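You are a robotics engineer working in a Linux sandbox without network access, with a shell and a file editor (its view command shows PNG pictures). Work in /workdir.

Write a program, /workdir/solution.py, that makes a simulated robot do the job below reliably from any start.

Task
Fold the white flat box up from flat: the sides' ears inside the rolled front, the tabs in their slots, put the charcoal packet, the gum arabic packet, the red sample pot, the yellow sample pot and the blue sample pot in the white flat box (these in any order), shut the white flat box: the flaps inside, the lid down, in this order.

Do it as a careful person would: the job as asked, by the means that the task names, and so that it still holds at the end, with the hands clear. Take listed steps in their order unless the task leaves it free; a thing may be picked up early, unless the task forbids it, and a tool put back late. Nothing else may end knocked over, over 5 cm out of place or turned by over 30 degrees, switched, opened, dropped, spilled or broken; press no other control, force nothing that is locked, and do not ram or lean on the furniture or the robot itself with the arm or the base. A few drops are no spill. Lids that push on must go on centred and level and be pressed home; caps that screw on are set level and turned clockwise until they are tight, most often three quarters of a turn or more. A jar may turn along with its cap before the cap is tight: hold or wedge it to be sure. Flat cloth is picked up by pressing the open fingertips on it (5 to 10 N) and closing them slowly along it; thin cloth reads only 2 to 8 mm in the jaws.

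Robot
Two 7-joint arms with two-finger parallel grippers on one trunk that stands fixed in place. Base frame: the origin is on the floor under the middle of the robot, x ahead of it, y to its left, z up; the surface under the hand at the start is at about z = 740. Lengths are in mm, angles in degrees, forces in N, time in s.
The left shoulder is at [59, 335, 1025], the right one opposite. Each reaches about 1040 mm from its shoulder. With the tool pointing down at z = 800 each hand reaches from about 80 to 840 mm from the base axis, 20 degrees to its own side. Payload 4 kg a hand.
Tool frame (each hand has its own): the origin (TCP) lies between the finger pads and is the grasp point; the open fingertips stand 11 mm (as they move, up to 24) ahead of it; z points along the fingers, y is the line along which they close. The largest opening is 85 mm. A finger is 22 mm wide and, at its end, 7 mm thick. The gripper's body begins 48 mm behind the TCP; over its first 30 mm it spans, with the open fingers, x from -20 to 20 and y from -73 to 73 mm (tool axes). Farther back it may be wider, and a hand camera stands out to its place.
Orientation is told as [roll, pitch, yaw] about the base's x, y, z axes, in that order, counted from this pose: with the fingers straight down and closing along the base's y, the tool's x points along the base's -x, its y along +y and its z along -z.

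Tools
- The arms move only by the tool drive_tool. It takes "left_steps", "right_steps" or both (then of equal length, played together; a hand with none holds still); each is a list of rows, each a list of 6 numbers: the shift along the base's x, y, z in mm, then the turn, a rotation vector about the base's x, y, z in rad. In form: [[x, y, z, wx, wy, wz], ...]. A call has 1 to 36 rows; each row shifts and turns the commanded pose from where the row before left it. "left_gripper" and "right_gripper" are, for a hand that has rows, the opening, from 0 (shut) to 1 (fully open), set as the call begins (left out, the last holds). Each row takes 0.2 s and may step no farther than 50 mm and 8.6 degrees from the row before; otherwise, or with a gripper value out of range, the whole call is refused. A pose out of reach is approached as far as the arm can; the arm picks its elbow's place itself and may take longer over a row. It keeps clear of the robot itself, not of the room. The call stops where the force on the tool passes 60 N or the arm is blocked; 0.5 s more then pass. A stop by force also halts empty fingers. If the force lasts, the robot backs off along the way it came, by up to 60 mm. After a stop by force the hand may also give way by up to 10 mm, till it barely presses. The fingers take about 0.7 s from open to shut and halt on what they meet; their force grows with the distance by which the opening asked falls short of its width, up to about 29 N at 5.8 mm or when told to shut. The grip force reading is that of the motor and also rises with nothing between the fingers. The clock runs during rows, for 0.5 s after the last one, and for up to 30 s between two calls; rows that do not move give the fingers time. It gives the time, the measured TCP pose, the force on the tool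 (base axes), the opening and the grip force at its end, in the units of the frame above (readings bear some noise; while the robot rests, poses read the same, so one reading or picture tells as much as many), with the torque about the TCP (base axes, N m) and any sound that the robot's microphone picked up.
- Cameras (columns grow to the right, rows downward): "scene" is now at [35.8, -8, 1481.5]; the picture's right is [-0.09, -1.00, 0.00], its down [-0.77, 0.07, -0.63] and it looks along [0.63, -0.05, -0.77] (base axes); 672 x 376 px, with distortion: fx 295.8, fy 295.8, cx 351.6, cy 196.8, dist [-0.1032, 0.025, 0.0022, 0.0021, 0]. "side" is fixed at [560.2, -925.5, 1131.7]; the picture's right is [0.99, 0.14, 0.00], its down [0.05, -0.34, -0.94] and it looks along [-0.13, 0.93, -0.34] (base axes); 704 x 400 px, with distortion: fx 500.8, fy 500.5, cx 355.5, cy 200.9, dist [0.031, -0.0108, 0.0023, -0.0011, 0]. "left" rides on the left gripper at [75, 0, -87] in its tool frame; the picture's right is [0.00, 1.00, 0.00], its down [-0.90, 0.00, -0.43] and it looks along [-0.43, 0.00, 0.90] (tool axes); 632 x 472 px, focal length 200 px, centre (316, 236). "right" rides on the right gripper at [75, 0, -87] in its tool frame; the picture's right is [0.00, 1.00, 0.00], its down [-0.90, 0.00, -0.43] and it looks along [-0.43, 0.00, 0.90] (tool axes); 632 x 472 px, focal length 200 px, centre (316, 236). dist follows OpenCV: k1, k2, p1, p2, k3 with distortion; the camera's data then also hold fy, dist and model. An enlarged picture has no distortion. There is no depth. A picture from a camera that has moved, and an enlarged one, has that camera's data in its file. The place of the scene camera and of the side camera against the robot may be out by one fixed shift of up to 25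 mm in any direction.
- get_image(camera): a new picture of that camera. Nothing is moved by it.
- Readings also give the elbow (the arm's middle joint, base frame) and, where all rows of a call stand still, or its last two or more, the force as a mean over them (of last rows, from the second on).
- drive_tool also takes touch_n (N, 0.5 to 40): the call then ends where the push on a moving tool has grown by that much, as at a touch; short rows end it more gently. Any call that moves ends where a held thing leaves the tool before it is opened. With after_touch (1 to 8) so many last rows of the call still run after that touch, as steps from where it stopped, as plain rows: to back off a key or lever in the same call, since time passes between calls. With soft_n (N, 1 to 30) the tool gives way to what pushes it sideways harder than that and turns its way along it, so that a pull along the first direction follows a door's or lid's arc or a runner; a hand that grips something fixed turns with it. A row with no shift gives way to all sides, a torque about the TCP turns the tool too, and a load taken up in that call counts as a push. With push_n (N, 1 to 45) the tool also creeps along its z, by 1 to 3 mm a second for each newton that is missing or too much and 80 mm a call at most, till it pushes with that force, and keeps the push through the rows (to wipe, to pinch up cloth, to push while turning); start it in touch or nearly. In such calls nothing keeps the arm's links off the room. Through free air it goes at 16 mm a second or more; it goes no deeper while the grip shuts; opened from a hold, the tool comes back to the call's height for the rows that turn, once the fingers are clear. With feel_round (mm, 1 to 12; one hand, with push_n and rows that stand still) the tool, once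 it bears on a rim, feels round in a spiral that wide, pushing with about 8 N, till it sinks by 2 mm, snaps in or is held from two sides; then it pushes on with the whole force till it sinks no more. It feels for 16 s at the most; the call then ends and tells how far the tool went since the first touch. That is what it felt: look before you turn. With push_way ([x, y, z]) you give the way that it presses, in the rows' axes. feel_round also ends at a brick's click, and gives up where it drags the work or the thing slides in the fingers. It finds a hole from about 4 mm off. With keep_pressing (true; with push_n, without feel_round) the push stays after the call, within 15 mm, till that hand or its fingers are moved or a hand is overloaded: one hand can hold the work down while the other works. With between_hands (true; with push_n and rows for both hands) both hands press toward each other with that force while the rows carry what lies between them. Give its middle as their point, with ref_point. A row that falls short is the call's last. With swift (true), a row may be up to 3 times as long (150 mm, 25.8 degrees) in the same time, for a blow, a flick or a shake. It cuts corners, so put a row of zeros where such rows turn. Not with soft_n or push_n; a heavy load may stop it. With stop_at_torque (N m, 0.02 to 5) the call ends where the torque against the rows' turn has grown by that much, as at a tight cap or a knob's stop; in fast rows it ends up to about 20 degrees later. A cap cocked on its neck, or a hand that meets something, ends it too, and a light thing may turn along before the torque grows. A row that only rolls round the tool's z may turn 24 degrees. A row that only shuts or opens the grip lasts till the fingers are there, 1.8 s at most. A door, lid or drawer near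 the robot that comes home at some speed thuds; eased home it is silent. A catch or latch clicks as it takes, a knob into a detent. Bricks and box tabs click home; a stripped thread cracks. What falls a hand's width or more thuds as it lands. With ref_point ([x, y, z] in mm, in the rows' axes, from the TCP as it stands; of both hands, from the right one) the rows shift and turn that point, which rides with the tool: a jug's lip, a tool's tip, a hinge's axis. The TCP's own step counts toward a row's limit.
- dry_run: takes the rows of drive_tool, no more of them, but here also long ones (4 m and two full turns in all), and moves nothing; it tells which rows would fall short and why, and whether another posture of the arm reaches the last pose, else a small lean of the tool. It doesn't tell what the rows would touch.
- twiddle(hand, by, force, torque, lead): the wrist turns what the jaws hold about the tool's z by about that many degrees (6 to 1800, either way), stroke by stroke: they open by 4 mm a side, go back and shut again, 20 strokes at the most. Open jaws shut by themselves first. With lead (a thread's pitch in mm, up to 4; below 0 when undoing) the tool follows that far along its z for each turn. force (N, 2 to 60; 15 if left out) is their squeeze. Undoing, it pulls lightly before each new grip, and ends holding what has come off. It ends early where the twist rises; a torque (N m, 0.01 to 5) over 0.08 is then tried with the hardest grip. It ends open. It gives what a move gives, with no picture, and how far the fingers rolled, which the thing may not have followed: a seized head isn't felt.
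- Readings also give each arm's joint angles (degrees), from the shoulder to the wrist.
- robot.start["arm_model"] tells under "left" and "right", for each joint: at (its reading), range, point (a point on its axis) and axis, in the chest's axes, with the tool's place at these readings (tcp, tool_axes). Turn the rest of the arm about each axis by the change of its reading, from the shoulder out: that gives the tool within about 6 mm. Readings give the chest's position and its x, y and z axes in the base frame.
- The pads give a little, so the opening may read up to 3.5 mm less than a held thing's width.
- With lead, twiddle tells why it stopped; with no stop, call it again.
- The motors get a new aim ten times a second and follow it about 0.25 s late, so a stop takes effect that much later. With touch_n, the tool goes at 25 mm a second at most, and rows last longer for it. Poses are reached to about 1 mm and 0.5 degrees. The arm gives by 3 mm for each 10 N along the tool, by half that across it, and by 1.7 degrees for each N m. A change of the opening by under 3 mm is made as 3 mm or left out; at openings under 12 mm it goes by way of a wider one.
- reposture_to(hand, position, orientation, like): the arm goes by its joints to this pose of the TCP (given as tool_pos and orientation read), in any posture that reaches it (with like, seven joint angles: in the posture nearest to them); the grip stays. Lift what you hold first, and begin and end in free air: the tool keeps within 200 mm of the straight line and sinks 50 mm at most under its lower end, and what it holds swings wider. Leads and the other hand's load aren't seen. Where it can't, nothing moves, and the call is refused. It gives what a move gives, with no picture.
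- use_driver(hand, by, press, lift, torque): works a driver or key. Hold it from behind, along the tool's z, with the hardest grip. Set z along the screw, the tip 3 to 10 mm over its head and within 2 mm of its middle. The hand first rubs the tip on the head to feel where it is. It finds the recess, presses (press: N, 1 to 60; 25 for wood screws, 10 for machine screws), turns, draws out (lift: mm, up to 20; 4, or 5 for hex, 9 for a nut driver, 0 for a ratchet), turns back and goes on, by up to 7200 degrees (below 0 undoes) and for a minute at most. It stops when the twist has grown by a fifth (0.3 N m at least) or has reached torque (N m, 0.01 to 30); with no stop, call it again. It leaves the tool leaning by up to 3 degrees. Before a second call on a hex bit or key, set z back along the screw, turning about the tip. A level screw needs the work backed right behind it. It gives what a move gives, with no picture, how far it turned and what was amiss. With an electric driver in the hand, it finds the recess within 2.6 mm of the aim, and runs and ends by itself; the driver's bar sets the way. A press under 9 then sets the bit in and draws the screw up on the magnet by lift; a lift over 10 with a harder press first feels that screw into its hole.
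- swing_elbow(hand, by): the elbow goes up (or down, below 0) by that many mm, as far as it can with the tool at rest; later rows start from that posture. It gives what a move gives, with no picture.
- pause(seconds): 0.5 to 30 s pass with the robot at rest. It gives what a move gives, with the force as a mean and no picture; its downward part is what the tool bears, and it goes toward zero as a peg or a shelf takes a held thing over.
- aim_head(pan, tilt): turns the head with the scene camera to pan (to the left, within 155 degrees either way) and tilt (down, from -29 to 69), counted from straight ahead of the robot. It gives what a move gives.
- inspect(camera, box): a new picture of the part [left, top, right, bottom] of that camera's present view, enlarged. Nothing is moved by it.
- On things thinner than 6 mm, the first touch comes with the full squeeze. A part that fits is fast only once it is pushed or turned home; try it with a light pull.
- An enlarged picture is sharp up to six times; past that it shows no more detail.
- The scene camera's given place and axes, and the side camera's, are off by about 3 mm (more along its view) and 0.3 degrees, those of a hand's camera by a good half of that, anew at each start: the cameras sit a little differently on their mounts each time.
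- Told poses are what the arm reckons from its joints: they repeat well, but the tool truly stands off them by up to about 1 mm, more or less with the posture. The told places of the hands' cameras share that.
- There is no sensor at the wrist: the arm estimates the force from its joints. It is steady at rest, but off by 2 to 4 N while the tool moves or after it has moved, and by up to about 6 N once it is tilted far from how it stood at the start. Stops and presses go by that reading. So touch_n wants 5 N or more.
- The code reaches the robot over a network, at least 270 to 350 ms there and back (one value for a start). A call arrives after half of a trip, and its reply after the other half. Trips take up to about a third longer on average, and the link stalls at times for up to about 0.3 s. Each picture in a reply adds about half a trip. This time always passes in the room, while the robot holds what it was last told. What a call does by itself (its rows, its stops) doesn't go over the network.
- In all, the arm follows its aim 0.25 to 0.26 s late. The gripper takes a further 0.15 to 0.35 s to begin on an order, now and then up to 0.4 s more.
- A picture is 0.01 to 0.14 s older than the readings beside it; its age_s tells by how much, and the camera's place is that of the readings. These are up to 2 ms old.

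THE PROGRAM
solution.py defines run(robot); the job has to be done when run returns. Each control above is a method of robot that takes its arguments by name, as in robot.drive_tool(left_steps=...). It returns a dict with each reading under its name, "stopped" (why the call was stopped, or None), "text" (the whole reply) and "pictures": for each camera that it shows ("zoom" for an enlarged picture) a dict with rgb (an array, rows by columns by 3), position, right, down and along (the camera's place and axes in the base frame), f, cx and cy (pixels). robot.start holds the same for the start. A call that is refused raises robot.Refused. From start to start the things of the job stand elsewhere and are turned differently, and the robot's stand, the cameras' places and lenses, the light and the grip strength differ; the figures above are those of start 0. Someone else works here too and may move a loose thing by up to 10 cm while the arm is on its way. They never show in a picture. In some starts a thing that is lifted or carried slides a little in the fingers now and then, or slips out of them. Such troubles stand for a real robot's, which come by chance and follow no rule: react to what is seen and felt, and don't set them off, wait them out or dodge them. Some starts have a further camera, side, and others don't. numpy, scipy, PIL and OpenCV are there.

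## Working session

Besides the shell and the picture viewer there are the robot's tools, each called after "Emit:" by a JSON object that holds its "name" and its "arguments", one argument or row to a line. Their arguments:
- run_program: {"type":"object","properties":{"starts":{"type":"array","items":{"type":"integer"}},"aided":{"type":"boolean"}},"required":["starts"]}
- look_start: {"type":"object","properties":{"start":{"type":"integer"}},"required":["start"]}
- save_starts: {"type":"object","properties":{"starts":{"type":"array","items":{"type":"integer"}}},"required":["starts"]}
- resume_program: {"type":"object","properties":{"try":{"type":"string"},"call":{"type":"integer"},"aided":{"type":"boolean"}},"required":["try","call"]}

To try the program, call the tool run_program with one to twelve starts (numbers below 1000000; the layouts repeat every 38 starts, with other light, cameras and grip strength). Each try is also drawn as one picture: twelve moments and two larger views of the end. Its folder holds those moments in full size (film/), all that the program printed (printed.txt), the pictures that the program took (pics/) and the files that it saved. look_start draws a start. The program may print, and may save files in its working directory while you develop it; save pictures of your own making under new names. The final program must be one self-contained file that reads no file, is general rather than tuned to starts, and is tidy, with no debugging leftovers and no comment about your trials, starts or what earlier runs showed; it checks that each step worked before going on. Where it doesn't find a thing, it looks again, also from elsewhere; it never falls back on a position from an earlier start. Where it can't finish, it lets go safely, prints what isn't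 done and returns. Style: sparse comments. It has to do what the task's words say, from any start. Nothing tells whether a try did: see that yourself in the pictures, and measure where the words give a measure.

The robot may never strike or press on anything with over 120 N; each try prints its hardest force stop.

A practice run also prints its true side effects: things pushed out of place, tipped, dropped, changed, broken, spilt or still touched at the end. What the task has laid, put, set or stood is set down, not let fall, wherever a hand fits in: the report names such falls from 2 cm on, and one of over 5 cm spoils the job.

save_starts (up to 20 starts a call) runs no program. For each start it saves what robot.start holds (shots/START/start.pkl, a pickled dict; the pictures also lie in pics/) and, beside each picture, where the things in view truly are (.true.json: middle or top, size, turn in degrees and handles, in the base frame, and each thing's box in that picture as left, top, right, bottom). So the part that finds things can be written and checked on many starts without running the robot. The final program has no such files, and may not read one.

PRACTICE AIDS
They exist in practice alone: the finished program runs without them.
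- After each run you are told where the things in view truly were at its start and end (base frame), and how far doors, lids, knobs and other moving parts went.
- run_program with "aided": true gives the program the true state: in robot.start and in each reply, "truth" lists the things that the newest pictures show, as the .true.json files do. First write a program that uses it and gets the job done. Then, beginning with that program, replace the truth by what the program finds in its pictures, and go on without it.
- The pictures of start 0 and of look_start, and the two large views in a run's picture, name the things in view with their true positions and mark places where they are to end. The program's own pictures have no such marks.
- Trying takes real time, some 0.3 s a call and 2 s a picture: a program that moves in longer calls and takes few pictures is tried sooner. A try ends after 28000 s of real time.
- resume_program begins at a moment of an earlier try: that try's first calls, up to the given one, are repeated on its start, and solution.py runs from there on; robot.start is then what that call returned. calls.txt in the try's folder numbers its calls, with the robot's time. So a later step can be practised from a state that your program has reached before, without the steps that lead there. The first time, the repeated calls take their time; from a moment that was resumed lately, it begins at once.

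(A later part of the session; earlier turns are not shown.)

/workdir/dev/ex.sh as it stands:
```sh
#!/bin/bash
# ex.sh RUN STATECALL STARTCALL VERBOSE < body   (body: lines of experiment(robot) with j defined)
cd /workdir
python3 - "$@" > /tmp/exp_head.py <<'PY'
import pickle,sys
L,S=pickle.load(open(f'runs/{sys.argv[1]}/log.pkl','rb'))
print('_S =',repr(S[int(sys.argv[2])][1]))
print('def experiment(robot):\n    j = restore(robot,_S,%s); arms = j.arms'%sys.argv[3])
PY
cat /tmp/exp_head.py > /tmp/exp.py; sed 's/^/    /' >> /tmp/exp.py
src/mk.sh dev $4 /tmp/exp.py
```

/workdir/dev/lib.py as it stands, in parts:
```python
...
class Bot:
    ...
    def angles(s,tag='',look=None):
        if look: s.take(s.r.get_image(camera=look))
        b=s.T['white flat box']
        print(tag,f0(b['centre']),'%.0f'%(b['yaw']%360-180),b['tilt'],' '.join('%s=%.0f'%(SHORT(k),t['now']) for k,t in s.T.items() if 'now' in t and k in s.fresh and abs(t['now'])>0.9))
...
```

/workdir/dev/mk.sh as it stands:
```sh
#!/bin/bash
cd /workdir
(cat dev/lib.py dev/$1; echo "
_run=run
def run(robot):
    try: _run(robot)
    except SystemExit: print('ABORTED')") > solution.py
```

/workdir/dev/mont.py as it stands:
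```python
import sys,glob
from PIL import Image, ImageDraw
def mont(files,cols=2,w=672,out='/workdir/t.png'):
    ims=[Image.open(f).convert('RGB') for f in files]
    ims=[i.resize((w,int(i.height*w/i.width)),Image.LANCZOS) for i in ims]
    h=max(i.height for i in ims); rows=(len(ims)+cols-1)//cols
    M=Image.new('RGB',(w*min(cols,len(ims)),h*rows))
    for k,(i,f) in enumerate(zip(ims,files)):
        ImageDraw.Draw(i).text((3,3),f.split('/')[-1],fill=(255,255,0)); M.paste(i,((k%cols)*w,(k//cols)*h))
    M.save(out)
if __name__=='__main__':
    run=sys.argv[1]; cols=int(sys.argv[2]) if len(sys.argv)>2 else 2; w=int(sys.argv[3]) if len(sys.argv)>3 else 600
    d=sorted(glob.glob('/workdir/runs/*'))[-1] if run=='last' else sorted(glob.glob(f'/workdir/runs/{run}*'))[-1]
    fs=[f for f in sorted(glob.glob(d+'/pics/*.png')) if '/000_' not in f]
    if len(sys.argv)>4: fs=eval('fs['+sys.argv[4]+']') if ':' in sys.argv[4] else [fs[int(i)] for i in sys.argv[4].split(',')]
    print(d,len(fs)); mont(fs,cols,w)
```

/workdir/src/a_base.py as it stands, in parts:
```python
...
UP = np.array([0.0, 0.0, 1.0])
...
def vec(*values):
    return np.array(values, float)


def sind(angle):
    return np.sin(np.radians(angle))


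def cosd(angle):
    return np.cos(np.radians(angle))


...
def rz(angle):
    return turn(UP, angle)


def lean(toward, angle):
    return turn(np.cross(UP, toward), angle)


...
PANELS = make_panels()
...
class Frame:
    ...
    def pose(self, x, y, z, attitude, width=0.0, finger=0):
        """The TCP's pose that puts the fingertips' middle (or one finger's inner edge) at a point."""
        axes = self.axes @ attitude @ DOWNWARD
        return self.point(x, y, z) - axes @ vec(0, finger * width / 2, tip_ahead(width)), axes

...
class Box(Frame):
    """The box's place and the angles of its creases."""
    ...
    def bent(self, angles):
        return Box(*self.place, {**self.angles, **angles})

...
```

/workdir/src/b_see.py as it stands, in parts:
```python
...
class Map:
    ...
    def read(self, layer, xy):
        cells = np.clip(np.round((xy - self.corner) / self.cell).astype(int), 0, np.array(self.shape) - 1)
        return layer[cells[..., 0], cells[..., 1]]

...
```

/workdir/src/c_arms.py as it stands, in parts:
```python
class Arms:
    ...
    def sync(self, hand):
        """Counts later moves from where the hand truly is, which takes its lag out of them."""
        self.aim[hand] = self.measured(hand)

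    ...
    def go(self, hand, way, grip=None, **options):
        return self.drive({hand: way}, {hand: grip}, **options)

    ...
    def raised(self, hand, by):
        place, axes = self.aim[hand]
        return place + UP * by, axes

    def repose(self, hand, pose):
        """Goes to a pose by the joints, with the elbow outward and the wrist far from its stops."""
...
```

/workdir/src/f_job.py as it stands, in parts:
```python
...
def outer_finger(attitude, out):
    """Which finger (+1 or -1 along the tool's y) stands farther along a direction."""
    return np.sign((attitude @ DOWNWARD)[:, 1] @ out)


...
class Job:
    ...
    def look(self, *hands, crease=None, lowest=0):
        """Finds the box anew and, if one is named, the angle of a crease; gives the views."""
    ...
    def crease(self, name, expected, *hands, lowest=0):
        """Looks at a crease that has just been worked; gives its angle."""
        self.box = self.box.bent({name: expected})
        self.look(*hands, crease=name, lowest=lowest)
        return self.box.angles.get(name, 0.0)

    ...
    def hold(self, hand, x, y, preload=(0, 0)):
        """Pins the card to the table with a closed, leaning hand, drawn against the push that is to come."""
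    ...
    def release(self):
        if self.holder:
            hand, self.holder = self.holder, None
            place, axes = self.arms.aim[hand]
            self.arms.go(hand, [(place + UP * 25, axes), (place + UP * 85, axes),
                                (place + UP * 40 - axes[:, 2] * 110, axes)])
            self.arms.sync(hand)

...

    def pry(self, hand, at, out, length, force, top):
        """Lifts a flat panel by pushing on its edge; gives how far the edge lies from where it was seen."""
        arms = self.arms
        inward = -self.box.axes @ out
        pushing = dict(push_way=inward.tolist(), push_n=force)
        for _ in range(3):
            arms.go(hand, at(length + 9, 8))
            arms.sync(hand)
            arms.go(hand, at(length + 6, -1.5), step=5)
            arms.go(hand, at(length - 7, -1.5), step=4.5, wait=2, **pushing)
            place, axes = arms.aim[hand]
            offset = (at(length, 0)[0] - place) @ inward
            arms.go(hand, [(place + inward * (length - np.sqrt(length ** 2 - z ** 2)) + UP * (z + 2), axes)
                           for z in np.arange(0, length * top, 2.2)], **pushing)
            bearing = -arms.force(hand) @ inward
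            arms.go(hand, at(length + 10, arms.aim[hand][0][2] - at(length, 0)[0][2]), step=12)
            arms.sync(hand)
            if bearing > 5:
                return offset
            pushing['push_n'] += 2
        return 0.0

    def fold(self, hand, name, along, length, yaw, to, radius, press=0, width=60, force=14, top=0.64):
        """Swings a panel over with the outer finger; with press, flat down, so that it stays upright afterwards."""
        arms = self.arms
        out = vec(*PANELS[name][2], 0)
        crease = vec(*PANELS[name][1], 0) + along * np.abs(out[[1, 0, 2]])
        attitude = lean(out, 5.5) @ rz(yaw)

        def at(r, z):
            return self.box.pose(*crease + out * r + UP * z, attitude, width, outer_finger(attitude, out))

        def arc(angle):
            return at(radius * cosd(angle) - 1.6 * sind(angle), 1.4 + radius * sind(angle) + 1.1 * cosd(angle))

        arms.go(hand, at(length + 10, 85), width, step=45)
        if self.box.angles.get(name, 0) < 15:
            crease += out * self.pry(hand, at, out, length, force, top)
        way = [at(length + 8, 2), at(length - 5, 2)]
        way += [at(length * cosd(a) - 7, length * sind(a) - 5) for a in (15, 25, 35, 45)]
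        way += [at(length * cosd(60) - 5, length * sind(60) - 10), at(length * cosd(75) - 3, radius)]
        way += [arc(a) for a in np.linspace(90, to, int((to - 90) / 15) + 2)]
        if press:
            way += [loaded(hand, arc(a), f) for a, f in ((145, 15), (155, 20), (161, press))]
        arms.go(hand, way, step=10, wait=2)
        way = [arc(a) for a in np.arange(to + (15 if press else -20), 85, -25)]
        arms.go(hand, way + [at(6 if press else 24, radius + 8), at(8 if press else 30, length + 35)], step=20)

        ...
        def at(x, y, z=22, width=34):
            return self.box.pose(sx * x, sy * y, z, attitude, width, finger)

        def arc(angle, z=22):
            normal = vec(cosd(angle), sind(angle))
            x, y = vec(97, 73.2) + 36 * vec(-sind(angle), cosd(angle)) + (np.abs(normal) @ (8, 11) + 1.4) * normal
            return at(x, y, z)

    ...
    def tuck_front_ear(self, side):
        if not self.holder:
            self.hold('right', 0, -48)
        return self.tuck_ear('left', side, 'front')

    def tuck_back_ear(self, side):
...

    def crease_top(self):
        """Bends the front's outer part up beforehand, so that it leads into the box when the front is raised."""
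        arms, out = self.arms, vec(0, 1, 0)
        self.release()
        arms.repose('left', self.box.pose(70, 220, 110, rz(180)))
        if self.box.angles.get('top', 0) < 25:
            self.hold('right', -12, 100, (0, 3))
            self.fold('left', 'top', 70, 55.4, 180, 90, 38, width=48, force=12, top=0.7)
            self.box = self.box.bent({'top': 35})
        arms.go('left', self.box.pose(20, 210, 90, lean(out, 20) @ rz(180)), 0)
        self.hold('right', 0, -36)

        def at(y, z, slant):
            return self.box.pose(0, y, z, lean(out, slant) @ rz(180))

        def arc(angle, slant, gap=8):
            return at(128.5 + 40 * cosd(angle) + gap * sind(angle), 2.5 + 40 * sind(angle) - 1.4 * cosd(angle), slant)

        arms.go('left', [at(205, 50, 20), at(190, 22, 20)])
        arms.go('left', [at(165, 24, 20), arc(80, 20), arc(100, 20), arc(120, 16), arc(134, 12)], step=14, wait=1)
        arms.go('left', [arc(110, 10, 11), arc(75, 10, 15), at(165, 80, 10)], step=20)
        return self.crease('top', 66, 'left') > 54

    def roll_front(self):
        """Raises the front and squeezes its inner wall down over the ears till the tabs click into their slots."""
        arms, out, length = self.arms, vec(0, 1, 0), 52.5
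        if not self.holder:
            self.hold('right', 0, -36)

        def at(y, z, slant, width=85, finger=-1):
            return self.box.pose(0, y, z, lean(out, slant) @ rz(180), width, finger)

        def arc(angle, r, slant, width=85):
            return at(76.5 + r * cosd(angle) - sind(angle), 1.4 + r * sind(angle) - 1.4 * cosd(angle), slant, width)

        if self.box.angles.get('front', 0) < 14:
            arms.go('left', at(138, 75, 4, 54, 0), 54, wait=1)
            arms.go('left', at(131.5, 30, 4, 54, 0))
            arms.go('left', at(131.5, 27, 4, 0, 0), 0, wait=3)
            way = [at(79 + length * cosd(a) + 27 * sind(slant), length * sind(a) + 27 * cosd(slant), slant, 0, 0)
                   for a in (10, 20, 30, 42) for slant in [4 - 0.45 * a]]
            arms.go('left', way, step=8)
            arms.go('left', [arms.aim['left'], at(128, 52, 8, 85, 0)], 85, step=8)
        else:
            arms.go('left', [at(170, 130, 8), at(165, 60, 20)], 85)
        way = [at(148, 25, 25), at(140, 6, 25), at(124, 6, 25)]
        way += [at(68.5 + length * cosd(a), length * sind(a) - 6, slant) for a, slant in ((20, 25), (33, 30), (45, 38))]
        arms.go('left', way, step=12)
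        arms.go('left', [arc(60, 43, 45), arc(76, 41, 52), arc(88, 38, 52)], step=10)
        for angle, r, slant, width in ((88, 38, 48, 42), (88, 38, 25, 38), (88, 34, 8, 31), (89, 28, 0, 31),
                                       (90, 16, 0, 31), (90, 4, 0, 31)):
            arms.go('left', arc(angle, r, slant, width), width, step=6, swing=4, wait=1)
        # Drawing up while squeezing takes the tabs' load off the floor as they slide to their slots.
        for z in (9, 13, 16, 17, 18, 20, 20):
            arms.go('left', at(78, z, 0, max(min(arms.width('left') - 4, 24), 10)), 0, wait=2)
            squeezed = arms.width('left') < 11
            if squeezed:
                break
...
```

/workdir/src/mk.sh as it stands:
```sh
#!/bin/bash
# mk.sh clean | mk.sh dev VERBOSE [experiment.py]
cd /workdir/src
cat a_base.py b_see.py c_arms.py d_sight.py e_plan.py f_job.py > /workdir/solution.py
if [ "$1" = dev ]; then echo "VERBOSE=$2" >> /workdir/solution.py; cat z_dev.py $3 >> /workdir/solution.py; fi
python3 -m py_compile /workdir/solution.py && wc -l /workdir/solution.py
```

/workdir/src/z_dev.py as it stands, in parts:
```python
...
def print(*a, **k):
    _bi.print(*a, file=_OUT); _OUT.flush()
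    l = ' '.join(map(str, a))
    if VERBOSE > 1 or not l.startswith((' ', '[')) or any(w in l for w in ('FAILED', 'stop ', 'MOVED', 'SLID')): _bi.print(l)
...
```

```bash
cd /workdir; for s in 19 29; do grep "put the gum" -A16 runs/048_start$s/dev.txt | head -17| cut -c1-95 | sed 's/ front=.*//' ; done; grep -B12 -A3 "refused" runs/048_start29/dev.txt | sed 's/ front=.* j7/ j7/; s/ front=.*//' | cut -c1-150; ls runs/048_start19/pics | tail -22 | grep png; ls runs/048_start29/pics | tail -22 | grep png
```

```text
[237 t452] put the gum arabic packet in the box (557 89 17)
   look 238 (556.9 90.0 17.2) err (0.9 0.0 0.2) share 0.86 0.1s
     #239 r e(1 0 -0) F(1 -0 2) w63.4
   sight gum arabic packet 8.0 (588.0 -311.7 92.1) err (-0.0 -0.7) yaw -88.0 foot 8.0
     #242 r e(-1 0 -1) F(-0 0 2) w63.4
     #243 r e(-0 0 -0) F(-0 0 2) w39.9
     held 244 gum arabic packet (-0.7 -0.4 18.5) -88.0 w39.9
     #244 r e(-0 -0 0) F(0 0 1) w39.9
     held 245 gum arabic packet (-0.4 0.1 19.9) -73.0 w39.9
     #245 r e(-0 0 -0) F(0 0 1) w39.9
     held 246 gum arabic packet (-0.7 -0.6 20.8) -73.0 w39.9
     #246 r e(0 -0 -0) F(0 -0 2) w39.9
     held 247 gum arabic packet (-0.5 0.3 21.2) -73.0 w39.9
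     #247 r e(1 0 3) F(-1 -2 6) w39.9
     #248 r e(1 0 3) F(-0 -1 2) w44.9
     #249 r e(0 -0 -0) F(0 -0 0) w44.9
   FAILED ATTEMPT 250 put the gum arabic packet in the box
[235 t447] put the gum arabic packet in the box (548 -2 6)
   look 236 (548.3 -1.4 5.4) err (0.3 0.6 -0.6) share 0.87 0.1s
     #237 r e(-0 1 -0) F(1 -0 0) w63.2
   sight gum arabic packet 8.0 (519.7 -397.4 77.5) err (-0.3 -0.4) yaw -102.0 foot 8.0
     #240 r e(0 -0 0) F(-2 0 -0) w63.2 top=82 flap=90 Nw=51 Nbe=86 Fw=92
     #241 r e(0 -0 1) F(-2 0 -0) w40.0 top=82 flap=90 Nw=51 Nbe=86 Fw=92
     held 242 gum arabic packet (-0.4 0.2 19.6) -102.0 w40.0
     #242 r e(0 -0 0) F(0 0 0) w40.0
     held 243 gum arabic packet (-0.5 0.1 19.9) -84.0 w40.0
     #243 r e(1 1 -0) F(0 -0 -3) w40.0
     held 244 gum arabic packet (0.3 0.1 19.9) -84.0 w40.0
     #244 r e(-0 -1 1) F(-2 -1 -0) w40.0
     held 245 gum arabic packet (-0.2 0.2 19.7) -84.0 w40.0
     #245 r e(0 -0 2) F(-0 -1 2) w40.0
     #246 r e(0 -0 0) F(-0 -1 -0) w45.0
     #247 r e(-0 -1 0) F(0 -0 -0) w45.0
   FAILED ATTEMPT 248 put the gum arabic packet in the box
     #147 r e(-0 -1 -0) F(-1 1 -0) w34.1
     #148 r e(-0 -1 -1) F(0 2 -0) w34.1
     #149 r e(-1 -1 0) F(0 -1 -0) w34.1
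     #150 r e(-0 -1 -0) F(0 -0 -0) w20.1
     #151 r e(-0 -0 -0) F(-0 1 -1) w20.1
   look 153 (536.5 -6.9 6.0) err (-0.5 -0.9 0.0) share 0.81 0.1s
   near back ear 86 (true 86)
     #154 l e(-0 -0 -0) F(-0 1 1) w34.4
     #155 l e(-0 -0 -0) F(-2 2 1) w34.4
[155 t311] shift the box (537 -7 6) j7 (-52 -139) elb (348 267 1325) (325 -318 1351)
[155 t311] fold the lid's far wing up (537 -7 6) j7 (-52 -139) elb (348 267 1325) (325 -318 1351)
     #156 l e(-0 -1 -1) F(-0 1 2) w0.0 top=81 inner=98 Ns=89 Nbe=86 Fs=89 Fbe=89
fold the lid's far wing up: reposture_to was refused: it found no way there; nothing moved
     #157 l e(-0 0 0) F(-0 1 1) w20.1 top=81 inner=98 Ns=89 Nbe=86 Fs=89 Fbe=89
     #158 l e(-0 1 0) F(-0 1 1) w20.1 top=81 inner=98 Ns=89 Nbe=86 Fs=89 Fbe=89
     #159 r e(0 0 0) F(0 1 -1) w27.9 top=81 inner=98 Ns=89 Nbe=86 Fs=89 Fbe=89
273_zoom.png
276_zoom.png
277_zoom.png
280_right.png
281_zoom.png
290_right.png
291_zoom.png
293_right.png
294_zoom.png
298_zoom.png
302_zoom.png
270_zoom.png
274_zoom.png
275_zoom.png
277_right.png
278_zoom.png
287_right.png
289_zoom.png
291_right.png
292_zoom.png
295_zoom.png
299_zoom.png
```

```bash
cd /workdir; python3 -c "
from PIL import Image
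a=Image.open('runs/048_start19/pics/290_right.png');b=Image.open('runs/048_start29/pics/287_right.png')
m=Image.new('RGB',(1264,472));m.paste(a,(0,0));m.paste(b,(632,0));m.save('t.png')"
```

```text
(no output)
```

View /workdir/t.png

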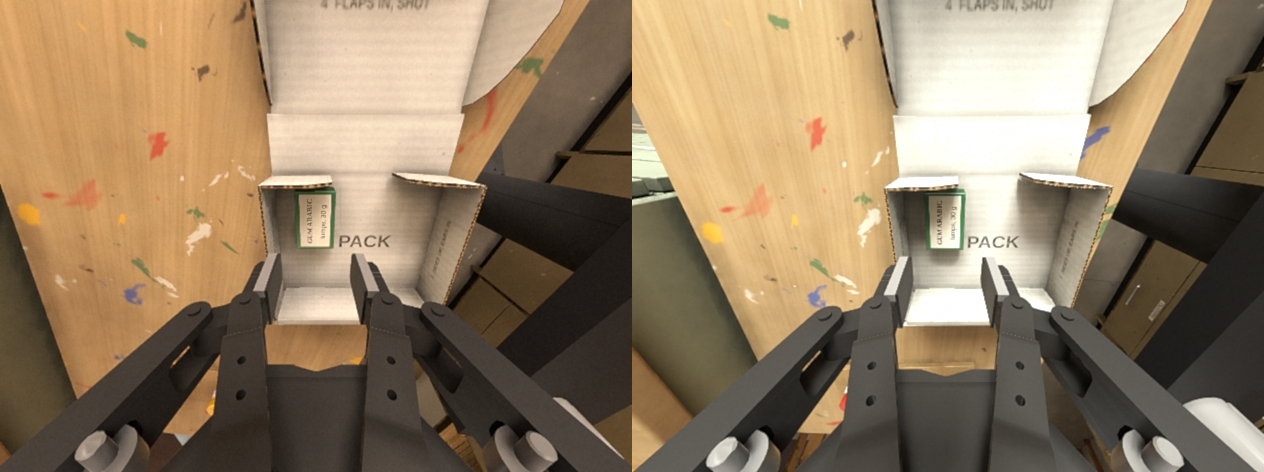

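```bash
cd /workdir; python3 - <<'EOF'
p='src/f_job.py'; s=open(p).read()
old=s[s.index("            way = [at(79 + length * cosd(a) + 27"):s.index("        for angle, r, slant, width in ((88, 38, 48, 42)")]
new='''            way = [at(79 + length * cosd(a) + 27 * sind(slant), length * sind(a) + 27 * cosd(slant), slant, 0, 0)
                   for a in (10, 20, 30, 42, 52, 63) for slant in [4 - 0.47 * a]]
            arms.go('left', way, step=8)
            arms.go('left', [arms.aim['left']] * 2 + [at(118, 68, 4, 85, 0), at(112, 58, 25, 85, 0)], 85, step=10)
        else:
            arms.go('left', [at(170, 130, 8), at(165, 60, 20)], 85)
        arms.go('left', [at(134, 26, 44), at(122, 18, 45), arc(33, 45, 45), arc(46, 44, 45), arc(60, 43, 47),
                         arc(76, 41, 52), arc(88, 38, 52)], step=10)
'''
s=s.replace(old,new)
open(p,'w').write(s)
EOF
dev/ex.sh 048_start3 100 100 2 <<'EOF'
print(j.roll_front())
EOF
```

```text
1409 /workdir/solution.py
```

Emit:
{"name": "resume_program", "arguments": {
  "try": "runs/048_start3",
  "call": 100,
  "aided": true
}}

```text
start 3: the program ran to its end; ended at 243 s after 20 calls; force stops 0; side effects: set box is still touched; picture: runs/049_start3/film.png
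truly, at the start (base frame, mm): white flat box middle [593.0, 87.0, 741.0], turned -154.0 degrees; charcoal packet middle [620.0, -310.0, 757.0], turned -89.0 degrees; white flat box inside top [593.0, 85.0, 743.0], turned -154.0 degrees; gum arabic packet middle [515.0, -312.0, 758.0], turned -89.0 degrees; sample pot middle [667.0, 434.0, 763.0], turned -76.0 degrees; sample pot middle [589.0, 414.0, 763.0], turned -76.0 degrees; sample pot middle [511.0, 395.0, 763.0], turned -76.0 degrees; white flat box right back ear middle [534.0, -54.0, 741.0], turned to 0.0 degrees (shut 90.0, open 0.0); white flat box right lid wing middle [587.0, -141.0, 741.0], turned to 0.0 degrees (shut 90.0, open 0.0); white flat box back wall middle [637.0, -5.0, 741.0], turned to -0.0 degrees (shut 90.0, open 0.0); white flat box right side middle [489.0, 37.0, 741.0], turned to 0.0 degrees (shut 90.0, open 0.0); white flat box lid middle [679.0, -93.0, 741.0], turned to 0.0 degrees (shut 90.0, open 0.0); white flat box lid flap middle [719.0, -176.0, 741.0], turned to 0.0 degrees (shut 90.0, open 0.0); goods board middle [565.0, -311.0, 744.0], turned -89.0 degrees; white flat box inner wall middle [523.0, 231.0, 741.0], turned to -0.0 degrees (shut 90.0, open 0.0); white flat box right front ear middle [445.0, 130.0, 741.0], turned to -0.0 degrees (shut 90.0, open 0.0)
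truly, at the end (base frame, mm): white flat box middle [585.0, 84.0, 741.0], turned -154.0 degrees; charcoal packet middle [620.0, -310.0, 757.0], turned -89.0 degrees; white flat box inside top [586.0, 82.0, 743.0], turned -154.0 degrees; gum arabic packet middle [515.0, -312.0, 758.0], turned -89.0 degrees; sample pot middle [667.0, 434.0, 763.0], turned -76.0 degrees; sample pot middle [589.0, 414.0, 763.0], turned -76.0 degrees; sample pot middle [511.0, 395.0, 763.0], turned -76.0 degrees; white flat box back wall middle [630.0, -8.0, 742.0], turned to 0.4 degrees (shut 90.0, open 0.0); white flat box inner wall middle [546.0, 162.0, 800.0], turned to 70.9 degrees (shut 90.0, open 0.0); white flat box wall top middle [537.0, 181.0, 785.0], turned to 28.9 degrees (shut 90.0, open 0.0); white flat box right side middle [502.0, 43.0, 767.0], turned to 81.9 degrees (shut 90.0, open 0.0); white flat box left side middle [668.0, 125.0, 767.0], turned to 82.6 degrees (shut 90.0, open 0.0); white flat box front wall middle [544.0, 167.0, 762.0], turned to 51.5 degrees (shut 90.0, open 0.0); white flat box right back ear middle [531.0, -51.0, 764.0], turned to -33.4 degrees (shut 90.0, open 0.0); white flat box left back ear middle [725.0, 45.0, 765.0], turned to -34.8 degrees (shut 90.0, open 0.0); white flat box left front ear middle [608.0, 179.0, 771.0], turned to 85.8 degrees (shut 90.0, open 0.0)
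truly, parts that move: white flat box right back ear turns from 90 (shut) to 0 (open) degrees: 0 at the start, -56.9 to 0.1 on the way, -33.4 at the end; white flat box right lid wing turns from 90 (shut) to 0 (open) degrees: 0 at the start, 0 to 0 on the way, 0 at the end; white flat box back wall turns from 90 (shut) to 0 (open) degrees: -0 at the start, -0.6 to 0.5 on the way, 0.4 at the end; white flat box right side turns from 90 (shut) to 0 (open) degrees: 0 at the start, 0 to 155.4 on the way, 81.9 at the end; white flat box lid turns from 90 (shut) to 0 (open) degrees: 0 at the start, -0.5 to 0 on the way, -0.2 at the end; white flat box lid flap turns from 90 (shut) to 0 (open) degrees: 0 at the start, 0 to 0 on the way, 0 at the end; white flat box inner wall turns from 90 (shut) to 0 (open) degrees: -0 at the start, -0.3 to 125.2 on the way, 70.9 at the end; white flat box right front ear turns from 90 (shut) to 0 (open) degrees: -0 at the start, -56.9 to 158.6 on the way, 89.5 at the end
     #101 l e(-0 -1 0) F(-1 -2 -1) w54.0 top=10 inner=58 Ns=82 Nfe=80 Nbe=-33 Fs=82 Ffe=86
     #102 l e(0 0 -0) F(-0 -1 1) w54.0 top=10 inner=58 Ns=82 Nfe=80 Nbe=-33 Fs=82 Ffe=86
     #103 l e(-1 3 -0) F(-2 3 1) w2.7 top=13 inner=74 Ns=82 Nfe=80 Nbe=-33 Fs=82 Ffe=86
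     #104 l e(-1 3 1) F(-2 4 3) w2.7 front=58 top=12 inner=47 Ns=82 Nfe=83 Nbe=-33 Fs=82 Ffe=86
     #105 l e(0 -0 1) F(0 -2 -2) w85.3 front=27 top=11 inner=58 Ns=82 Nfe=83 Nbe=-33 Fs=82 Ffe=86
     #106 l e(-0 1 1) F(-1 1 0) w85.3 front=88 top=11 inner=58 Ns=82 Nfe=89 Nbe=-33 Fs=82 Ffe=89
     #107 l e(-0 1 1) F(0 -3 0) w42.9 front=89 top=10 inner=58 Ns=82 Nfe=89 Nbe=-33 Fs=82 Ffe=89
     #108 l e(-1 0 1) F(-1 0 -1) w38.9 front=89 top=15 inner=82 Ns=82 Nfe=90 Nbe=-33 Fs=82 Ffe=90
     #109 l e(-1 2 3) F(-2 3 4) w28.1 front=90 top=17 inner=108 Ns=83 Nfe=91 Nbe=-33 Fs=83 Ffe=91
     #110 l e(0 0 3) F(-3 1 7) w34.0 front=90 top=20 inner=111 Ns=84 Nfe=90 Nbe=-33 Fs=84 Ffe=90
     #111 l e(0 2 8) F(-2 4 11) w32.1 front=90 top=26 inner=114 Ns=85 Nfe=91 Nbe=-33 Fs=85 Ffe=91
     #112 l e(1 2 5) F(-1 2 8) w32.1 front=90 top=30 inner=117 Ns=86 Nfe=90 Nbe=-33 Fs=86 Ffe=90
     #113 l e(1 1 -1) F(3 0 -1) w21.3 front=90 top=38 inner=125 Ns=87 Nfe=90 Nbe=-33 Fs=87 Ffe=90
     #114 l e(-0 4 -5) F(2 2 -3) w9.2 front=91 top=57 inner=122 Ns=88 Nfe=90 Nbe=-33 Fs=88 Ffe=90
     #115 l e(1 0 -2) F(4 -2 -1) w9.2 front=90 top=58 inner=121 Ns=88 Nfe=90 Nbe=-33 Fs=88 Ffe=90
     #116 l e(-0 -0 1) F(1 -2 0) w34.3 front=90 top=46 inner=116 Ns=88 Nfe=90 Nbe=-33 Fs=88 Ffe=90
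     #117 l e(-0 -0 1) F(0 -2 -1) w34.0 front=52 top=29 inner=71 Ns=82 Nbe=-33 Fs=83 Ffe=86 Fbe=-35
   look 120 (584.8 83.5 26.5) err (-0.2 -0.5 0.5) share 0.26 0.3s
   look 120 (584.4 83.6 26.6) err (-0.6 -0.4 0.6) share 0.67 0.1s
   front 47 (true 52)
False
```

```bash
cd /workdir; python3 - <<'EOF'
p='src/f_job.py'; s=open(p).read()
old=s[s.index("    def crease_top(self):"):s.index("    def roll_front(self):")]
new='''    def crease_top(self):
        """Bends the front's outer part up beforehand, so that it leads into the box when the front is raised."""
        arms, out = self.arms, vec(0, 1, 0)
        self.release()
        arms.repose('left', self.box.pose(70, 220, 110, rz(180)))
        self.hold('right', -12, 96, (0, 3))
        if self.box.angles.get('top', 0) < 25:
            self.fold('left', 'top', 70, 55.4, 180, 90, 38, width=48, force=10, top=0.66)
        self.press_top()
        return self.crease('top', 64, 'left') > 52

    def press_top(self):
        """Pushes low on the wall, so that of its two creases the lower one gives."""
        arms, out = self.arms, vec(0, 1, 0)

        def at(y, z, slant):
            return self.box.pose(20, y, z, lean(out, slant) @ rz(180))

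        def arc(angle, slant, r=21):
            y, z = vec(127.6, 1.4) + r * vec(cosd(angle), sind(angle)) + 1.4 * vec(sind(angle), -cosd(angle))
            return at(y + 16 * cosd(slant) - 7 * sind(slant), z - 16 * sind(slant) - 7 * cosd(slant), slant)

        arms.go('left', [at(200, 85, 15), at(200, 40, 22)], 0, wait=1)
        arms.go('left', [at(192, 12, 22), at(165, 11, 22), arc(75, 22), arc(95, 18), arc(115, 6), arc(136, -4, 23)],
                step=10, wait=1)
        arms.go('left', [arc(100, 10, 26), at(165, 30, 20), at(175, 85, 10)], step=20)

'''
s=s.replace(old,new)
s=s.replace('''        if not self.holder:
            self.hold('right', 0, -36)

        def at(y, z, slant, width=85''','''        self.hold('right', 0, -36)

        def at(y, z, slant, width=85''')
open(p,'w').write(s)
EOF
dev/ex.sh 048_start3 100 87 2 <<'EOF'
j.press_top(); print(j.crease('top',64,'left'))
print(j.roll_front())
EOF
```

```text
1413 /workdir/solution.py
```

Emit:
{"name": "resume_program", "arguments": {
  "try": "runs/048_start3",
  "call": 87,
  "aided": true
}}

```text
start 3: the program ran to its end; ended at 250 s after 41 calls; force stops 0; side effects: set box is still touched; picture: runs/050_start3/film.png
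truly, at the start (base frame, mm): white flat box middle [593.0, 87.0, 741.0], turned -154.0 degrees; charcoal packet middle [620.0, -310.0, 757.0], turned -89.0 degrees; white flat box inside top [593.0, 85.0, 743.0], turned -154.0 degrees; gum arabic packet middle [515.0, -312.0, 758.0], turned -89.0 degrees; sample pot middle [667.0, 434.0, 763.0], turned -76.0 degrees; sample pot middle [589.0, 414.0, 763.0], turned -76.0 degrees; sample pot middle [511.0, 395.0, 763.0], turned -76.0 degrees; white flat box right back ear middle [534.0, -54.0, 741.0], turned to 0.0 degrees (shut 90.0, open 0.0); white flat box right lid wing middle [587.0, -141.0, 741.0], turned to 0.0 degrees (shut 90.0, open 0.0); white flat box back wall middle [637.0, -5.0, 741.0], turned to -0.0 degrees (shut 90.0, open 0.0); white flat box right side middle [489.0, 37.0, 741.0], turned to 0.0 degrees (shut 90.0, open 0.0); white flat box lid middle [679.0, -93.0, 741.0], turned to 0.0 degrees (shut 90.0, open 0.0); white flat box lid flap middle [719.0, -176.0, 741.0], turned to 0.0 degrees (shut 90.0, open 0.0); goods board middle [565.0, -311.0, 744.0], turned -89.0 degrees; white flat box inner wall middle [523.0, 231.0, 741.0], turned to -0.0 degrees (shut 90.0, open 0.0); white flat box right front ear middle [445.0, 130.0, 741.0], turned to -0.0 degrees (shut 90.0, open 0.0)
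truly, at the end (base frame, mm): white flat box middle [586.0, 83.0, 741.0], turned -154.0 degrees; charcoal packet middle [620.0, -310.0, 757.0], turned -89.0 degrees; white flat box inside top [587.0, 81.0, 743.0], turned -154.0 degrees; gum arabic packet middle [515.0, -312.0, 758.0], turned -89.0 degrees; sample pot middle [667.0, 434.0, 763.0], turned -76.0 degrees; sample pot middle [589.0, 414.0, 763.0], turned -76.0 degrees; sample pot middle [511.0, 395.0, 763.0], turned -76.0 degrees; white flat box back wall middle [631.0, -9.0, 741.0], turned to 0.2 degrees (shut 90.0, open 0.0); white flat box right side middle [503.0, 43.0, 767.0], turned to 81.8 degrees (shut 90.0, open 0.0); white flat box left side middle [669.0, 123.0, 767.0], turned to 82.2 degrees (shut 90.0, open 0.0); white flat box right back ear middle [531.0, -52.0, 764.0], turned to -33.2 degrees (shut 90.0, open 0.0); white flat box left back ear middle [726.0, 43.0, 764.0], turned to -34.9 degrees (shut 90.0, open 0.0); white flat box left front ear middle [611.0, 178.0, 771.0], turned to 85.7 degrees (shut 90.0, open 0.0); white flat box right front ear middle [494.0, 126.0, 771.0], turned to 79.3 degrees (shut 90.0, open 0.0); white flat box front wall middle [542.0, 175.0, 741.0], turned to -0.0 degrees (shut 90.0, open 0.0); white flat box lid middle [673.0, -97.0, 742.0], turned to -0.2 degrees (shut 90.0, open 0.0)
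truly, parts that move: white flat box right back ear turns from 90 (shut) to 0 (open) degrees: 0 at the start, -56.9 to 0.1 on the way, -33.2 at the end; white flat box right lid wing turns from 90 (shut) to 0 (open) degrees: 0 at the start, 0 to 0 on the way, 0 at the end; white flat box back wall turns from 90 (shut) to 0 (open) degrees: -0 at the start, -0.7 to 0.5 on the way, 0.2 at the end; white flat box right side turns from 90 (shut) to 0 (open) degrees: 0 at the start, 0 to 155.4 on the way, 81.8 at the end; white flat box lid turns from 90 (shut) to 0 (open) degrees: 0 at the start, -0.5 to 0 on the way, -0.2 at the end; white flat box lid flap turns from 90 (shut) to 0 (open) degrees: 0 at the start, 0 to 0 on the way, 0 at the end; white flat box inner wall turns from 90 (shut) to 0 (open) degrees: -0 at the start, -0.3 to 79.6 on the way, 31.8 at the end; white flat box right front ear turns from 90 (shut) to 0 (open) degrees: -0 at the start, -56.9 to 158.6 on the way, 79.3 at the end
 #105 l e(-0 -0 1) F(0 -2 -1) w85.3 top=7 inner=32 Ns=82 Nfe=79 Nbe=-33 Fs=82 Ffe=86
     #106 l e(-0 -0 1) F(-1 -2 -2) w85.3 top=7 inner=32 Ns=82 Nfe=79 Nbe=-33 Fs=82 Ffe=86
     #107 l e(0 -0 1) F(-1 -5 -1) w42.4 top=7 inner=32 Ns=82 Nfe=79 Nbe=-33 Fs=82 Ffe=86
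     #108 l e(-0 -0 1) F(-2 -1 -1) w38.3 top=7 inner=32 Ns=82 Nfe=79 Nbe=-33 Fs=82 Ffe=86
     #109 l e(-0 -1 -0) F(1 -1 -1) w31.3 top=7 inner=32 Ns=82 Nfe=79 Nbe=-33 Fs=82 Ffe=86
     #110 l e(-0 -0 0) F(0 -0 -0) w31.3 top=7 inner=32 Ns=82 Nfe=79 Nbe=-33 Fs=82 Ffe=86
     #111 l e(-0 0 1) F(-1 -1 2) w31.3 top=7 inner=32 Ns=82 Nfe=79 Nbe=-33 Fs=82 Ffe=86
     #112 l e(-0 -0 1) F(0 -0 -2) w31.3 top=7 inner=32 Ns=82 Nfe=79 Nbe=-33 Fs=82 Ffe=86
     #113 l e(-1 -0 0) F(0 -1 -2) w0.0 top=7 inner=32 Ns=82 Nfe=79 Nbe=-33 Fs=82 Ffe=86
     #114 l e(-0 -0 1) F(0 -0 -1) w0.0 top=7 inner=32 Ns=82 Nfe=79 Nbe=-33 Fs=82 Ffe=86
     #115 l e(-1 -0 0) F(0 -1 0) w34.0 top=7 inner=32 Ns=82 Nfe=79 Nbe=-33 Fs=82 Ffe=86
     #116 l e(-1 -0 1) F(-0 -1 -2) w34.0 inner=32 Ns=82 Nfe=79 Nbe=-33 Fs=82 Ffe=86 Fbe=-35
   look 118 (585.9 82.6 25.8) err (-0.1 -0.4 -0.2) share 0.30 0.2s
   look 118 (585.8 83.0 25.8) err (-0.2 0.0 -0.2) share 0.28 0.2s
   look 121 (586.1 82.7 25.7) err (0.1 -0.3 -0.3) share 0.28 0.3s
   look 121 (586.0 83.1 25.7) err (-0.0 0.1 -0.3) share 0.35 0.3s
     #122 l e(-1 -0 1) F(0 -0 -0) w34.0 Ns=82 Nfe=79 Nbe=-33 Fs=82 Ffe=86 Fbe=-35
   look 126 (586.6 82.6 25.6) err (0.6 -0.4 -0.4) share 0.33 0.3s
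   look 126 (586.7 82.8 25.6) err (0.7 -0.2 -0.4) share 0.25 0.3s
     #127 l e(0 0 0) F(-0 -1 -1) w34.0 Ns=82 Nfe=79 Nbe=-33 Fs=82 Ffe=86 Fbe=-35
Traceback (most recent call last):
  File "solution.py", line 1405, in run
    (experiment if 'experiment' in globals() else _run)(robot)
    ~~~~~~~~~~~~~~~~~~~~~~~~~~~~~~~~~~~~~~~~~~~~~~~~~~~^^^^^^^
  File "solution.py", line 1413, in experiment
    print(j.roll_front())
          ~~~~~~~~~~~~^^
  File "solution.py", line 1081, in roll_front
    return self.crease('front', 90 if squeezed else 55, 'left') > 80 and squeezed
           ~~~~~~~~~~~^^^^^^^^^^^^^^^^^^^^^^^^^^^^^^^^^^^^^^^^^
  File "solution.py", line 1360, in _cr2
    r = _cr(self, name, *a, **k); t = _truth()
  File "solution.py", line 815, in crease
    self.look(*hands, crease=name, lowest=lowest)
    ~~~~~~~~~^^^^^^^^^^^^^^^^^^^^^^^^^^^^^^^^^^^^
  File "solution.py", line 805, in look
    raise Failed('the box is not where it can be seen')
<run_path>.Failed: the box is not where it can be seen
```

```bash
cd /workdir; head -22 runs/050_start3/dev.txt | sed 's/ Ns=.*//'; python3 dev/mont.py 2>&1 | head -3; ls runs/050_start3/film
```

```text
     #88 l e(-1 -0 -1) F(1 -1 -0) w0.0 top=10 inner=34
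     #89 l e(-2 13 3) F(-10 23 9) w0.0 top=22 inner=80
     #90 l e(-0 -0 0) F(0 -0 -3) w0.0 top=10 inner=41
   look 93 (588.7 82.3 25.1) err (0.7 0.3 0.1) share 0.66 0.1s
   top 46 (true 10)
46.45149574396559
     #94 r e(-6 -2 -28) F(0 1 0) w0.0 top=10 inner=41
     #95 r e(-0 0 -0) F(-0 2 -1) w0.0 top=10 inner=41
   look 96 (584.8 81.7 25.8) err (-0.2 -0.3 -0.2) share 0.70 0.1s
     #97 r e(0 -0 0) F(-1 3 -2) w0.0 top=10 inner=41
     #98 r e(4 4 15) F(1 3 18) w0.0 top=10 inner=41
     #99 r e(0 -0 -0) F(-5 -2 35) w0.0 top=10 inner=41
   look 100 (584.7 81.6 25.8) err (-0.3 -0.4 -0.2) share 0.69 0.0s
     #101 l e(-0 -0 0) F(2 -1 -1) w54.0 top=10 inner=41
     #102 l e(0 0 0) F(2 -0 -0) w54.0 top=7 inner=32
     #103 l e(0 -1 0) F(-0 0 -0) w0.0 top=7 inner=32
     #104 l e(-0 -0 1) F(-0 2 -0) w0.0 top=7 inner=32
     #105 l e(-0 -0 1) F(0 -2 -1) w85.3 top=7 inner=32
     #106 l e(-0 -0 1) F(-1 -2 -2) w85.3 top=7 inner=32
     #107 l e(0 -0 1) F(-1 -5 -1) w42.4 top=7 inner=32
     #108 l e(-0 -0 1) F(-2 -1 -1) w38.3 top=7 inner=32
     #109 l e(-0 -1 -0) F(1 -1 -1) w31.3 top=7 inner=32
Traceback (most recent call last):
  File "/workdir/dev/mont.py", line 12, in <module>
    run=sys.argv[1]; cols=int(sys.argv[2]) if len(sys.argv)>2 else 2; w=int(sys.argv[3]) if len(sys.argv)>3 else 600
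00_0s.png
01_25s.png
02_40s.png
03_62s.png
04_82s.png
05_100s.png
06_118s.png
07_140s.png
08_168s.png
09_193s.png
10_217s.png
11_250s.png
```

```bash
cd /workdir; dev/ex.sh 048_start3 70 82 2 <<'EOF'
j.holder='right'; j.box=Box(589.5,87,26,j.box.angles); j.look()
out=vec(0,1,0); length=55.4; hand='left'; width=48
crease=vec(70,127.6,0); attitude=lean(out,5.5)@rz(180)
def at(r,z): return j.box.pose(*crease+out*r+UP*z,attitude,width,outer_finger(attitude,out))
inward=-j.box.axes@out
arms.aim[hand]=at(length+6,-1.5)
arms.go(hand, at(length-7,-1.5), step=4.5, wait=2, push_way=inward.tolist(), push_n=10)
place,axes=arms.aim[hand]
for zs,F in ((np.arange(0,12,2.2),8),(np.arange(13,22,2.2),6),(np.arange(24,31,2.2),6),(np.arange(32,38,2.2),6)):
    arms.go(hand, [(place+inward*(length-np.sqrt(length**2-z**2))+UP*(z+2),axes) for z in zs], push_way=inward.tolist(), push_n=F)
arms.go(hand, at(length + 10, 40), step=12)
EOF
```

```text
1422 /workdir/solution.py
```

Emit:
{"name": "resume_program", "arguments": {
  "try": "runs/048_start3",
  "call": 82,
  "aided": true
}}

```text
start 3: the program ran to its end; ended at 182 s after 8 calls; force stops 0; side effects: set box front is still touched; set box right front ear is still touched; picture: runs/051_start3/film.png
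truly, at the start (base frame, mm): white flat box middle [593.0, 87.0, 741.0], turned -154.0 degrees; charcoal packet middle [620.0, -310.0, 757.0], turned -89.0 degrees; white flat box inside top [593.0, 85.0, 743.0], turned -154.0 degrees; gum arabic packet middle [515.0, -312.0, 758.0], turned -89.0 degrees; sample pot middle [667.0, 434.0, 763.0], turned -76.0 degrees; sample pot middle [589.0, 414.0, 763.0], turned -76.0 degrees; sample pot middle [511.0, 395.0, 763.0], turned -76.0 degrees; white flat box right back ear middle [534.0, -54.0, 741.0], turned to 0.0 degrees (shut 90.0, open 0.0); white flat box right lid wing middle [587.0, -141.0, 741.0], turned to 0.0 degrees (shut 90.0, open 0.0); white flat box back wall middle [637.0, -5.0, 741.0], turned to -0.0 degrees (shut 90.0, open 0.0); white flat box right side middle [489.0, 37.0, 741.0], turned to 0.0 degrees (shut 90.0, open 0.0); white flat box lid middle [679.0, -93.0, 741.0], turned to 0.0 degrees (shut 90.0, open 0.0); white flat box lid flap middle [719.0, -176.0, 741.0], turned to 0.0 degrees (shut 90.0, open 0.0); goods board middle [565.0, -311.0, 744.0], turned -89.0 degrees; white flat box inner wall middle [523.0, 231.0, 741.0], turned to -0.0 degrees (shut 90.0, open 0.0); white flat box right front ear middle [445.0, 130.0, 741.0], turned to -0.0 degrees (shut 90.0, open 0.0)
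truly, at the end (base frame, mm): white flat box middle [587.0, 85.0, 742.0], turned -154.0 degrees; charcoal packet middle [620.0, -310.0, 757.0], turned -89.0 degrees; white flat box inside top [587.0, 83.0, 743.0], turned -154.0 degrees; gum arabic packet middle [515.0, -312.0, 758.0], turned -89.0 degrees; sample pot middle [667.0, 434.0, 763.0], turned -76.0 degrees; sample pot middle [589.0, 414.0, 763.0], turned -76.0 degrees; sample pot middle [511.0, 395.0, 763.0], turned -76.0 degrees; white flat box front wall middle [542.0, 177.0, 741.0], turned to 0.3 degrees (shut 90.0, open 0.0); white flat box wall top middle [529.0, 203.0, 741.0], turned to 0.4 degrees (shut 90.0, open 0.0); white flat box right front ear middle [496.0, 127.0, 770.0], turned to 81.9 degrees (shut 90.0, open 0.0); white flat box left front ear middle [610.0, 180.0, 771.0], turned to 85.6 degrees (shut 90.0, open 0.0); white flat box inner wall middle [517.0, 228.0, 741.0], turned to -0.4 degrees (shut 90.0, open 0.0); white flat box right side middle [504.0, 45.0, 767.0], turned to 83.6 degrees (shut 90.0, open 0.0); white flat box left side middle [670.0, 125.0, 767.0], turned to 82.4 degrees (shut 90.0, open 0.0); jar board middle [589.0, 414.0, 744.0], turned -76.0 degrees; white flat box back wall middle [631.0, -7.0, 742.0], turned to -0.5 degrees (shut 90.0, open 0.0)
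truly, parts that move: white flat box right back ear turns from 90 (shut) to 0 (open) degrees: 0 at the start, -56.9 to 0.1 on the way, -33.3 at the end; white flat box right lid wing turns from 90 (shut) to 0 (open) degrees: 0 at the start, 0 to 0 on the way, 0 at the end; white flat box back wall turns from 90 (shut) to 0 (open) degrees: -0 at the start, -0.5 to 0.5 on the way, -0.5 at the end; white flat box right side turns from 90 (shut) to 0 (open) degrees: 0 at the start, 0 to 155.4 on the way, 83.6 at the end; white flat box lid turns from 90 (shut) to 0 (open) degrees: 0 at the start, -0.5 to 0 on the way, -0.2 at the end; white flat box lid flap turns from 90 (shut) to 0 (open) degrees: 0 at the start, 0 to 0 on the way, 0 at the end; white flat box inner wall turns from 90 (shut) to 0 (open) degrees: -0 at the start, -0.4 to 11.4 on the way, -0.4 at the end; white flat box right front ear turns from 90 (shut) to 0 (open) degrees: -0 at the start, -56.9 to 158.6 on the way, 81.9 at the end
   look 84 (586.1 85.5 26.6) err (-0.9 0.5 0.6) share 0.86 0.1s
     #85 l e(-2 6 1) F(-6 10 4) w49.7 Ns=84 Nfe=82 Fs=82 Ffe=86
     #86 l e(-0 0 -2) F(-2 7 -2) w48.9 top=6 inner=6 Ns=84 Nfe=82 Fs=82 Ffe=86
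     #87 l e(-1 -1 -0) F(-2 5 -1) w48.9 top=12 inner=11 Ns=84 Nfe=82 Fs=82 Ffe=86
     #88 l e(3 -8 2) F(-0 0 -2) w47.5 Ns=84 Nfe=82 Fs=82 Ffe=86
     #89 l e(4 -8 -0) F(2 1 -1) w47.5 Ns=84 Nfe=82 Fs=82 Ffe=86
     #90 l e(-0 -1 -1) F(0 -2 -1) w47.5 Ns=84 Nfe=82 Fs=82 Ffe=86
```

```bash
cd /workdir; python3 - <<'EOF'
p='src/f_job.py'; s=open(p).read()
old=s[s.index("    def pry(self"):s.index("        way = [at(length + 8, 2), at(length - 5, 2)]")]
new='''    def pry(self, hand, edge, attitude, out, lever, to):
        """Lifts a flat panel by the friction of a finger pushed on its edge; gives how far out the edge was felt."""
        arms, inward = self.arms, -self.box.axes @ out
        radius = np.linalg.norm(lever)
        rise = [self.box.axes @ lever * (cosd(a) - 1) + UP * (radius * sind(a) + 2) for a in np.arange(0, to, 130 / radius)]

        def at(gap, z):
            return self.box.pose(*edge + out * gap + UP * z, attitude, 60, outer_finger(attitude, out))

        arms.go(hand, at(10, 85), 60, step=45)
        for force in (14, 16, 18):
            pushing = dict(push_way=inward.tolist(), push_n=force)
            arms.go(hand, at(9, 8))
            arms.sync(hand)
            arms.go(hand, at(6, -1.5), step=5)
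            arms.go(hand, at(-7, -1.5), step=4.5, wait=2, **pushing)
            place, axes = arms.aim[hand]
            arms.go(hand, [(place + shift, axes) for shift in rise], **pushing)
            bearing = -arms.force(hand) @ inward
            lifted = arms.aim[hand][0]
            arms.go(hand, (lifted + inward * ((at(10, 0)[0] - lifted) @ inward), axes), step=12)
            arms.sync(hand)
            if bearing > 5:
                return (at(0, 0)[0] - place) @ inward
        return 0.0

    def fold(self, hand, name, along, length, yaw, to, radius, press=0):
        """Swings a panel over with the outer finger; with press, flat down, so that it stays upright afterwards."""
        arms = self.arms
        out = vec(*PANELS[name][2], 0)
        crease = vec(*PANELS[name][1], 0) + along * np.abs(out[[1, 0, 2]])
        attitude = lean(out, 5.5) @ rz(yaw)

        def at(r, z):
            return self.box.pose(*crease + out * r + UP * z, attitude, 60, outer_finger(attitude, out))

        def arc(angle):
            return at(radius * cosd(angle) - 1.6 * sind(angle), 1.4 + radius * sind(angle) + 1.1 * cosd(angle))

        if self.box.angles.get(name, 0) < 15:
            crease += out * self.pry(hand, crease + out * length, attitude, out, out * length, 39)
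        else:
            arms.go(hand, at(length + 10, 85), 60, step=45)
'''
s=s.replace(old,new)
old=s[s.index("    def crease_top(self):"):s.index("    def roll_front(self):")]
new='''    def crease_top(self):
        """Bends the front's outer part up beforehand, so that it leads into the box when the front is raised."""
        arms, out, side = self.arms, vec(0, 1, 0), vec(-1, 0, 0)
        self.release()
        if self.box.angles.get('top', 0) < 25:
            # Lifted by its side edge, the wall gives at the first of its two creases.
            self.hold('right', -12, 98, (-5, 0))
            self.pry('left', vec(-86, 158, 0), lean(side, 5.5) @ rz(262), side, out * 42, 80)
            arms.go('left', arms.raised('left', 60))
            self.box = self.box.bent({'top': 36})
        arms.repose('left', self.box.pose(20, 210, 100, lean(out, 20) @ rz(180)))
        self.hold('right', 0, -36)

        def at(y, z, slant):
            return self.box.pose(0, y, z, lean(out, slant) @ rz(180))

        def arc(angle, slant, gap=8):
            return at(128.5 + 40 * cosd(angle) + gap * sind(angle), 2.5 + 40 * sind(angle) - 1.4 * cosd(angle), slant)

        arms.go('left', [at(205, 50, 20), at(195, 18, 20)], 0)
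        arms.go('left', [at(165, 22, 20), arc(80, 20), arc(100, 20), arc(120, 16), arc(134, 12)], step=14, wait=1)
        arms.go('left', [arc(110, 10, 11), arc(75, 10, 15), at(165, 80, 10)], step=20)
        return self.crease('top', 64, 'left') > 52

'''
s=s.replace(old,new)
s=s.replace('''        self.hold('right', 0, -36)

        def at(y, z, slant, width=85''','''        if not self.holder:
            self.hold('right', 0, -36)

        def at(y, z, slant, width=85''')
open(p,'w').write(s)
EOF
dev/ex.sh 048_start3 70 70 2 <<'EOF'
print(j.crease_top())
print(j.roll_front())
EOF
```

```text
1416 /workdir/solution.py
```

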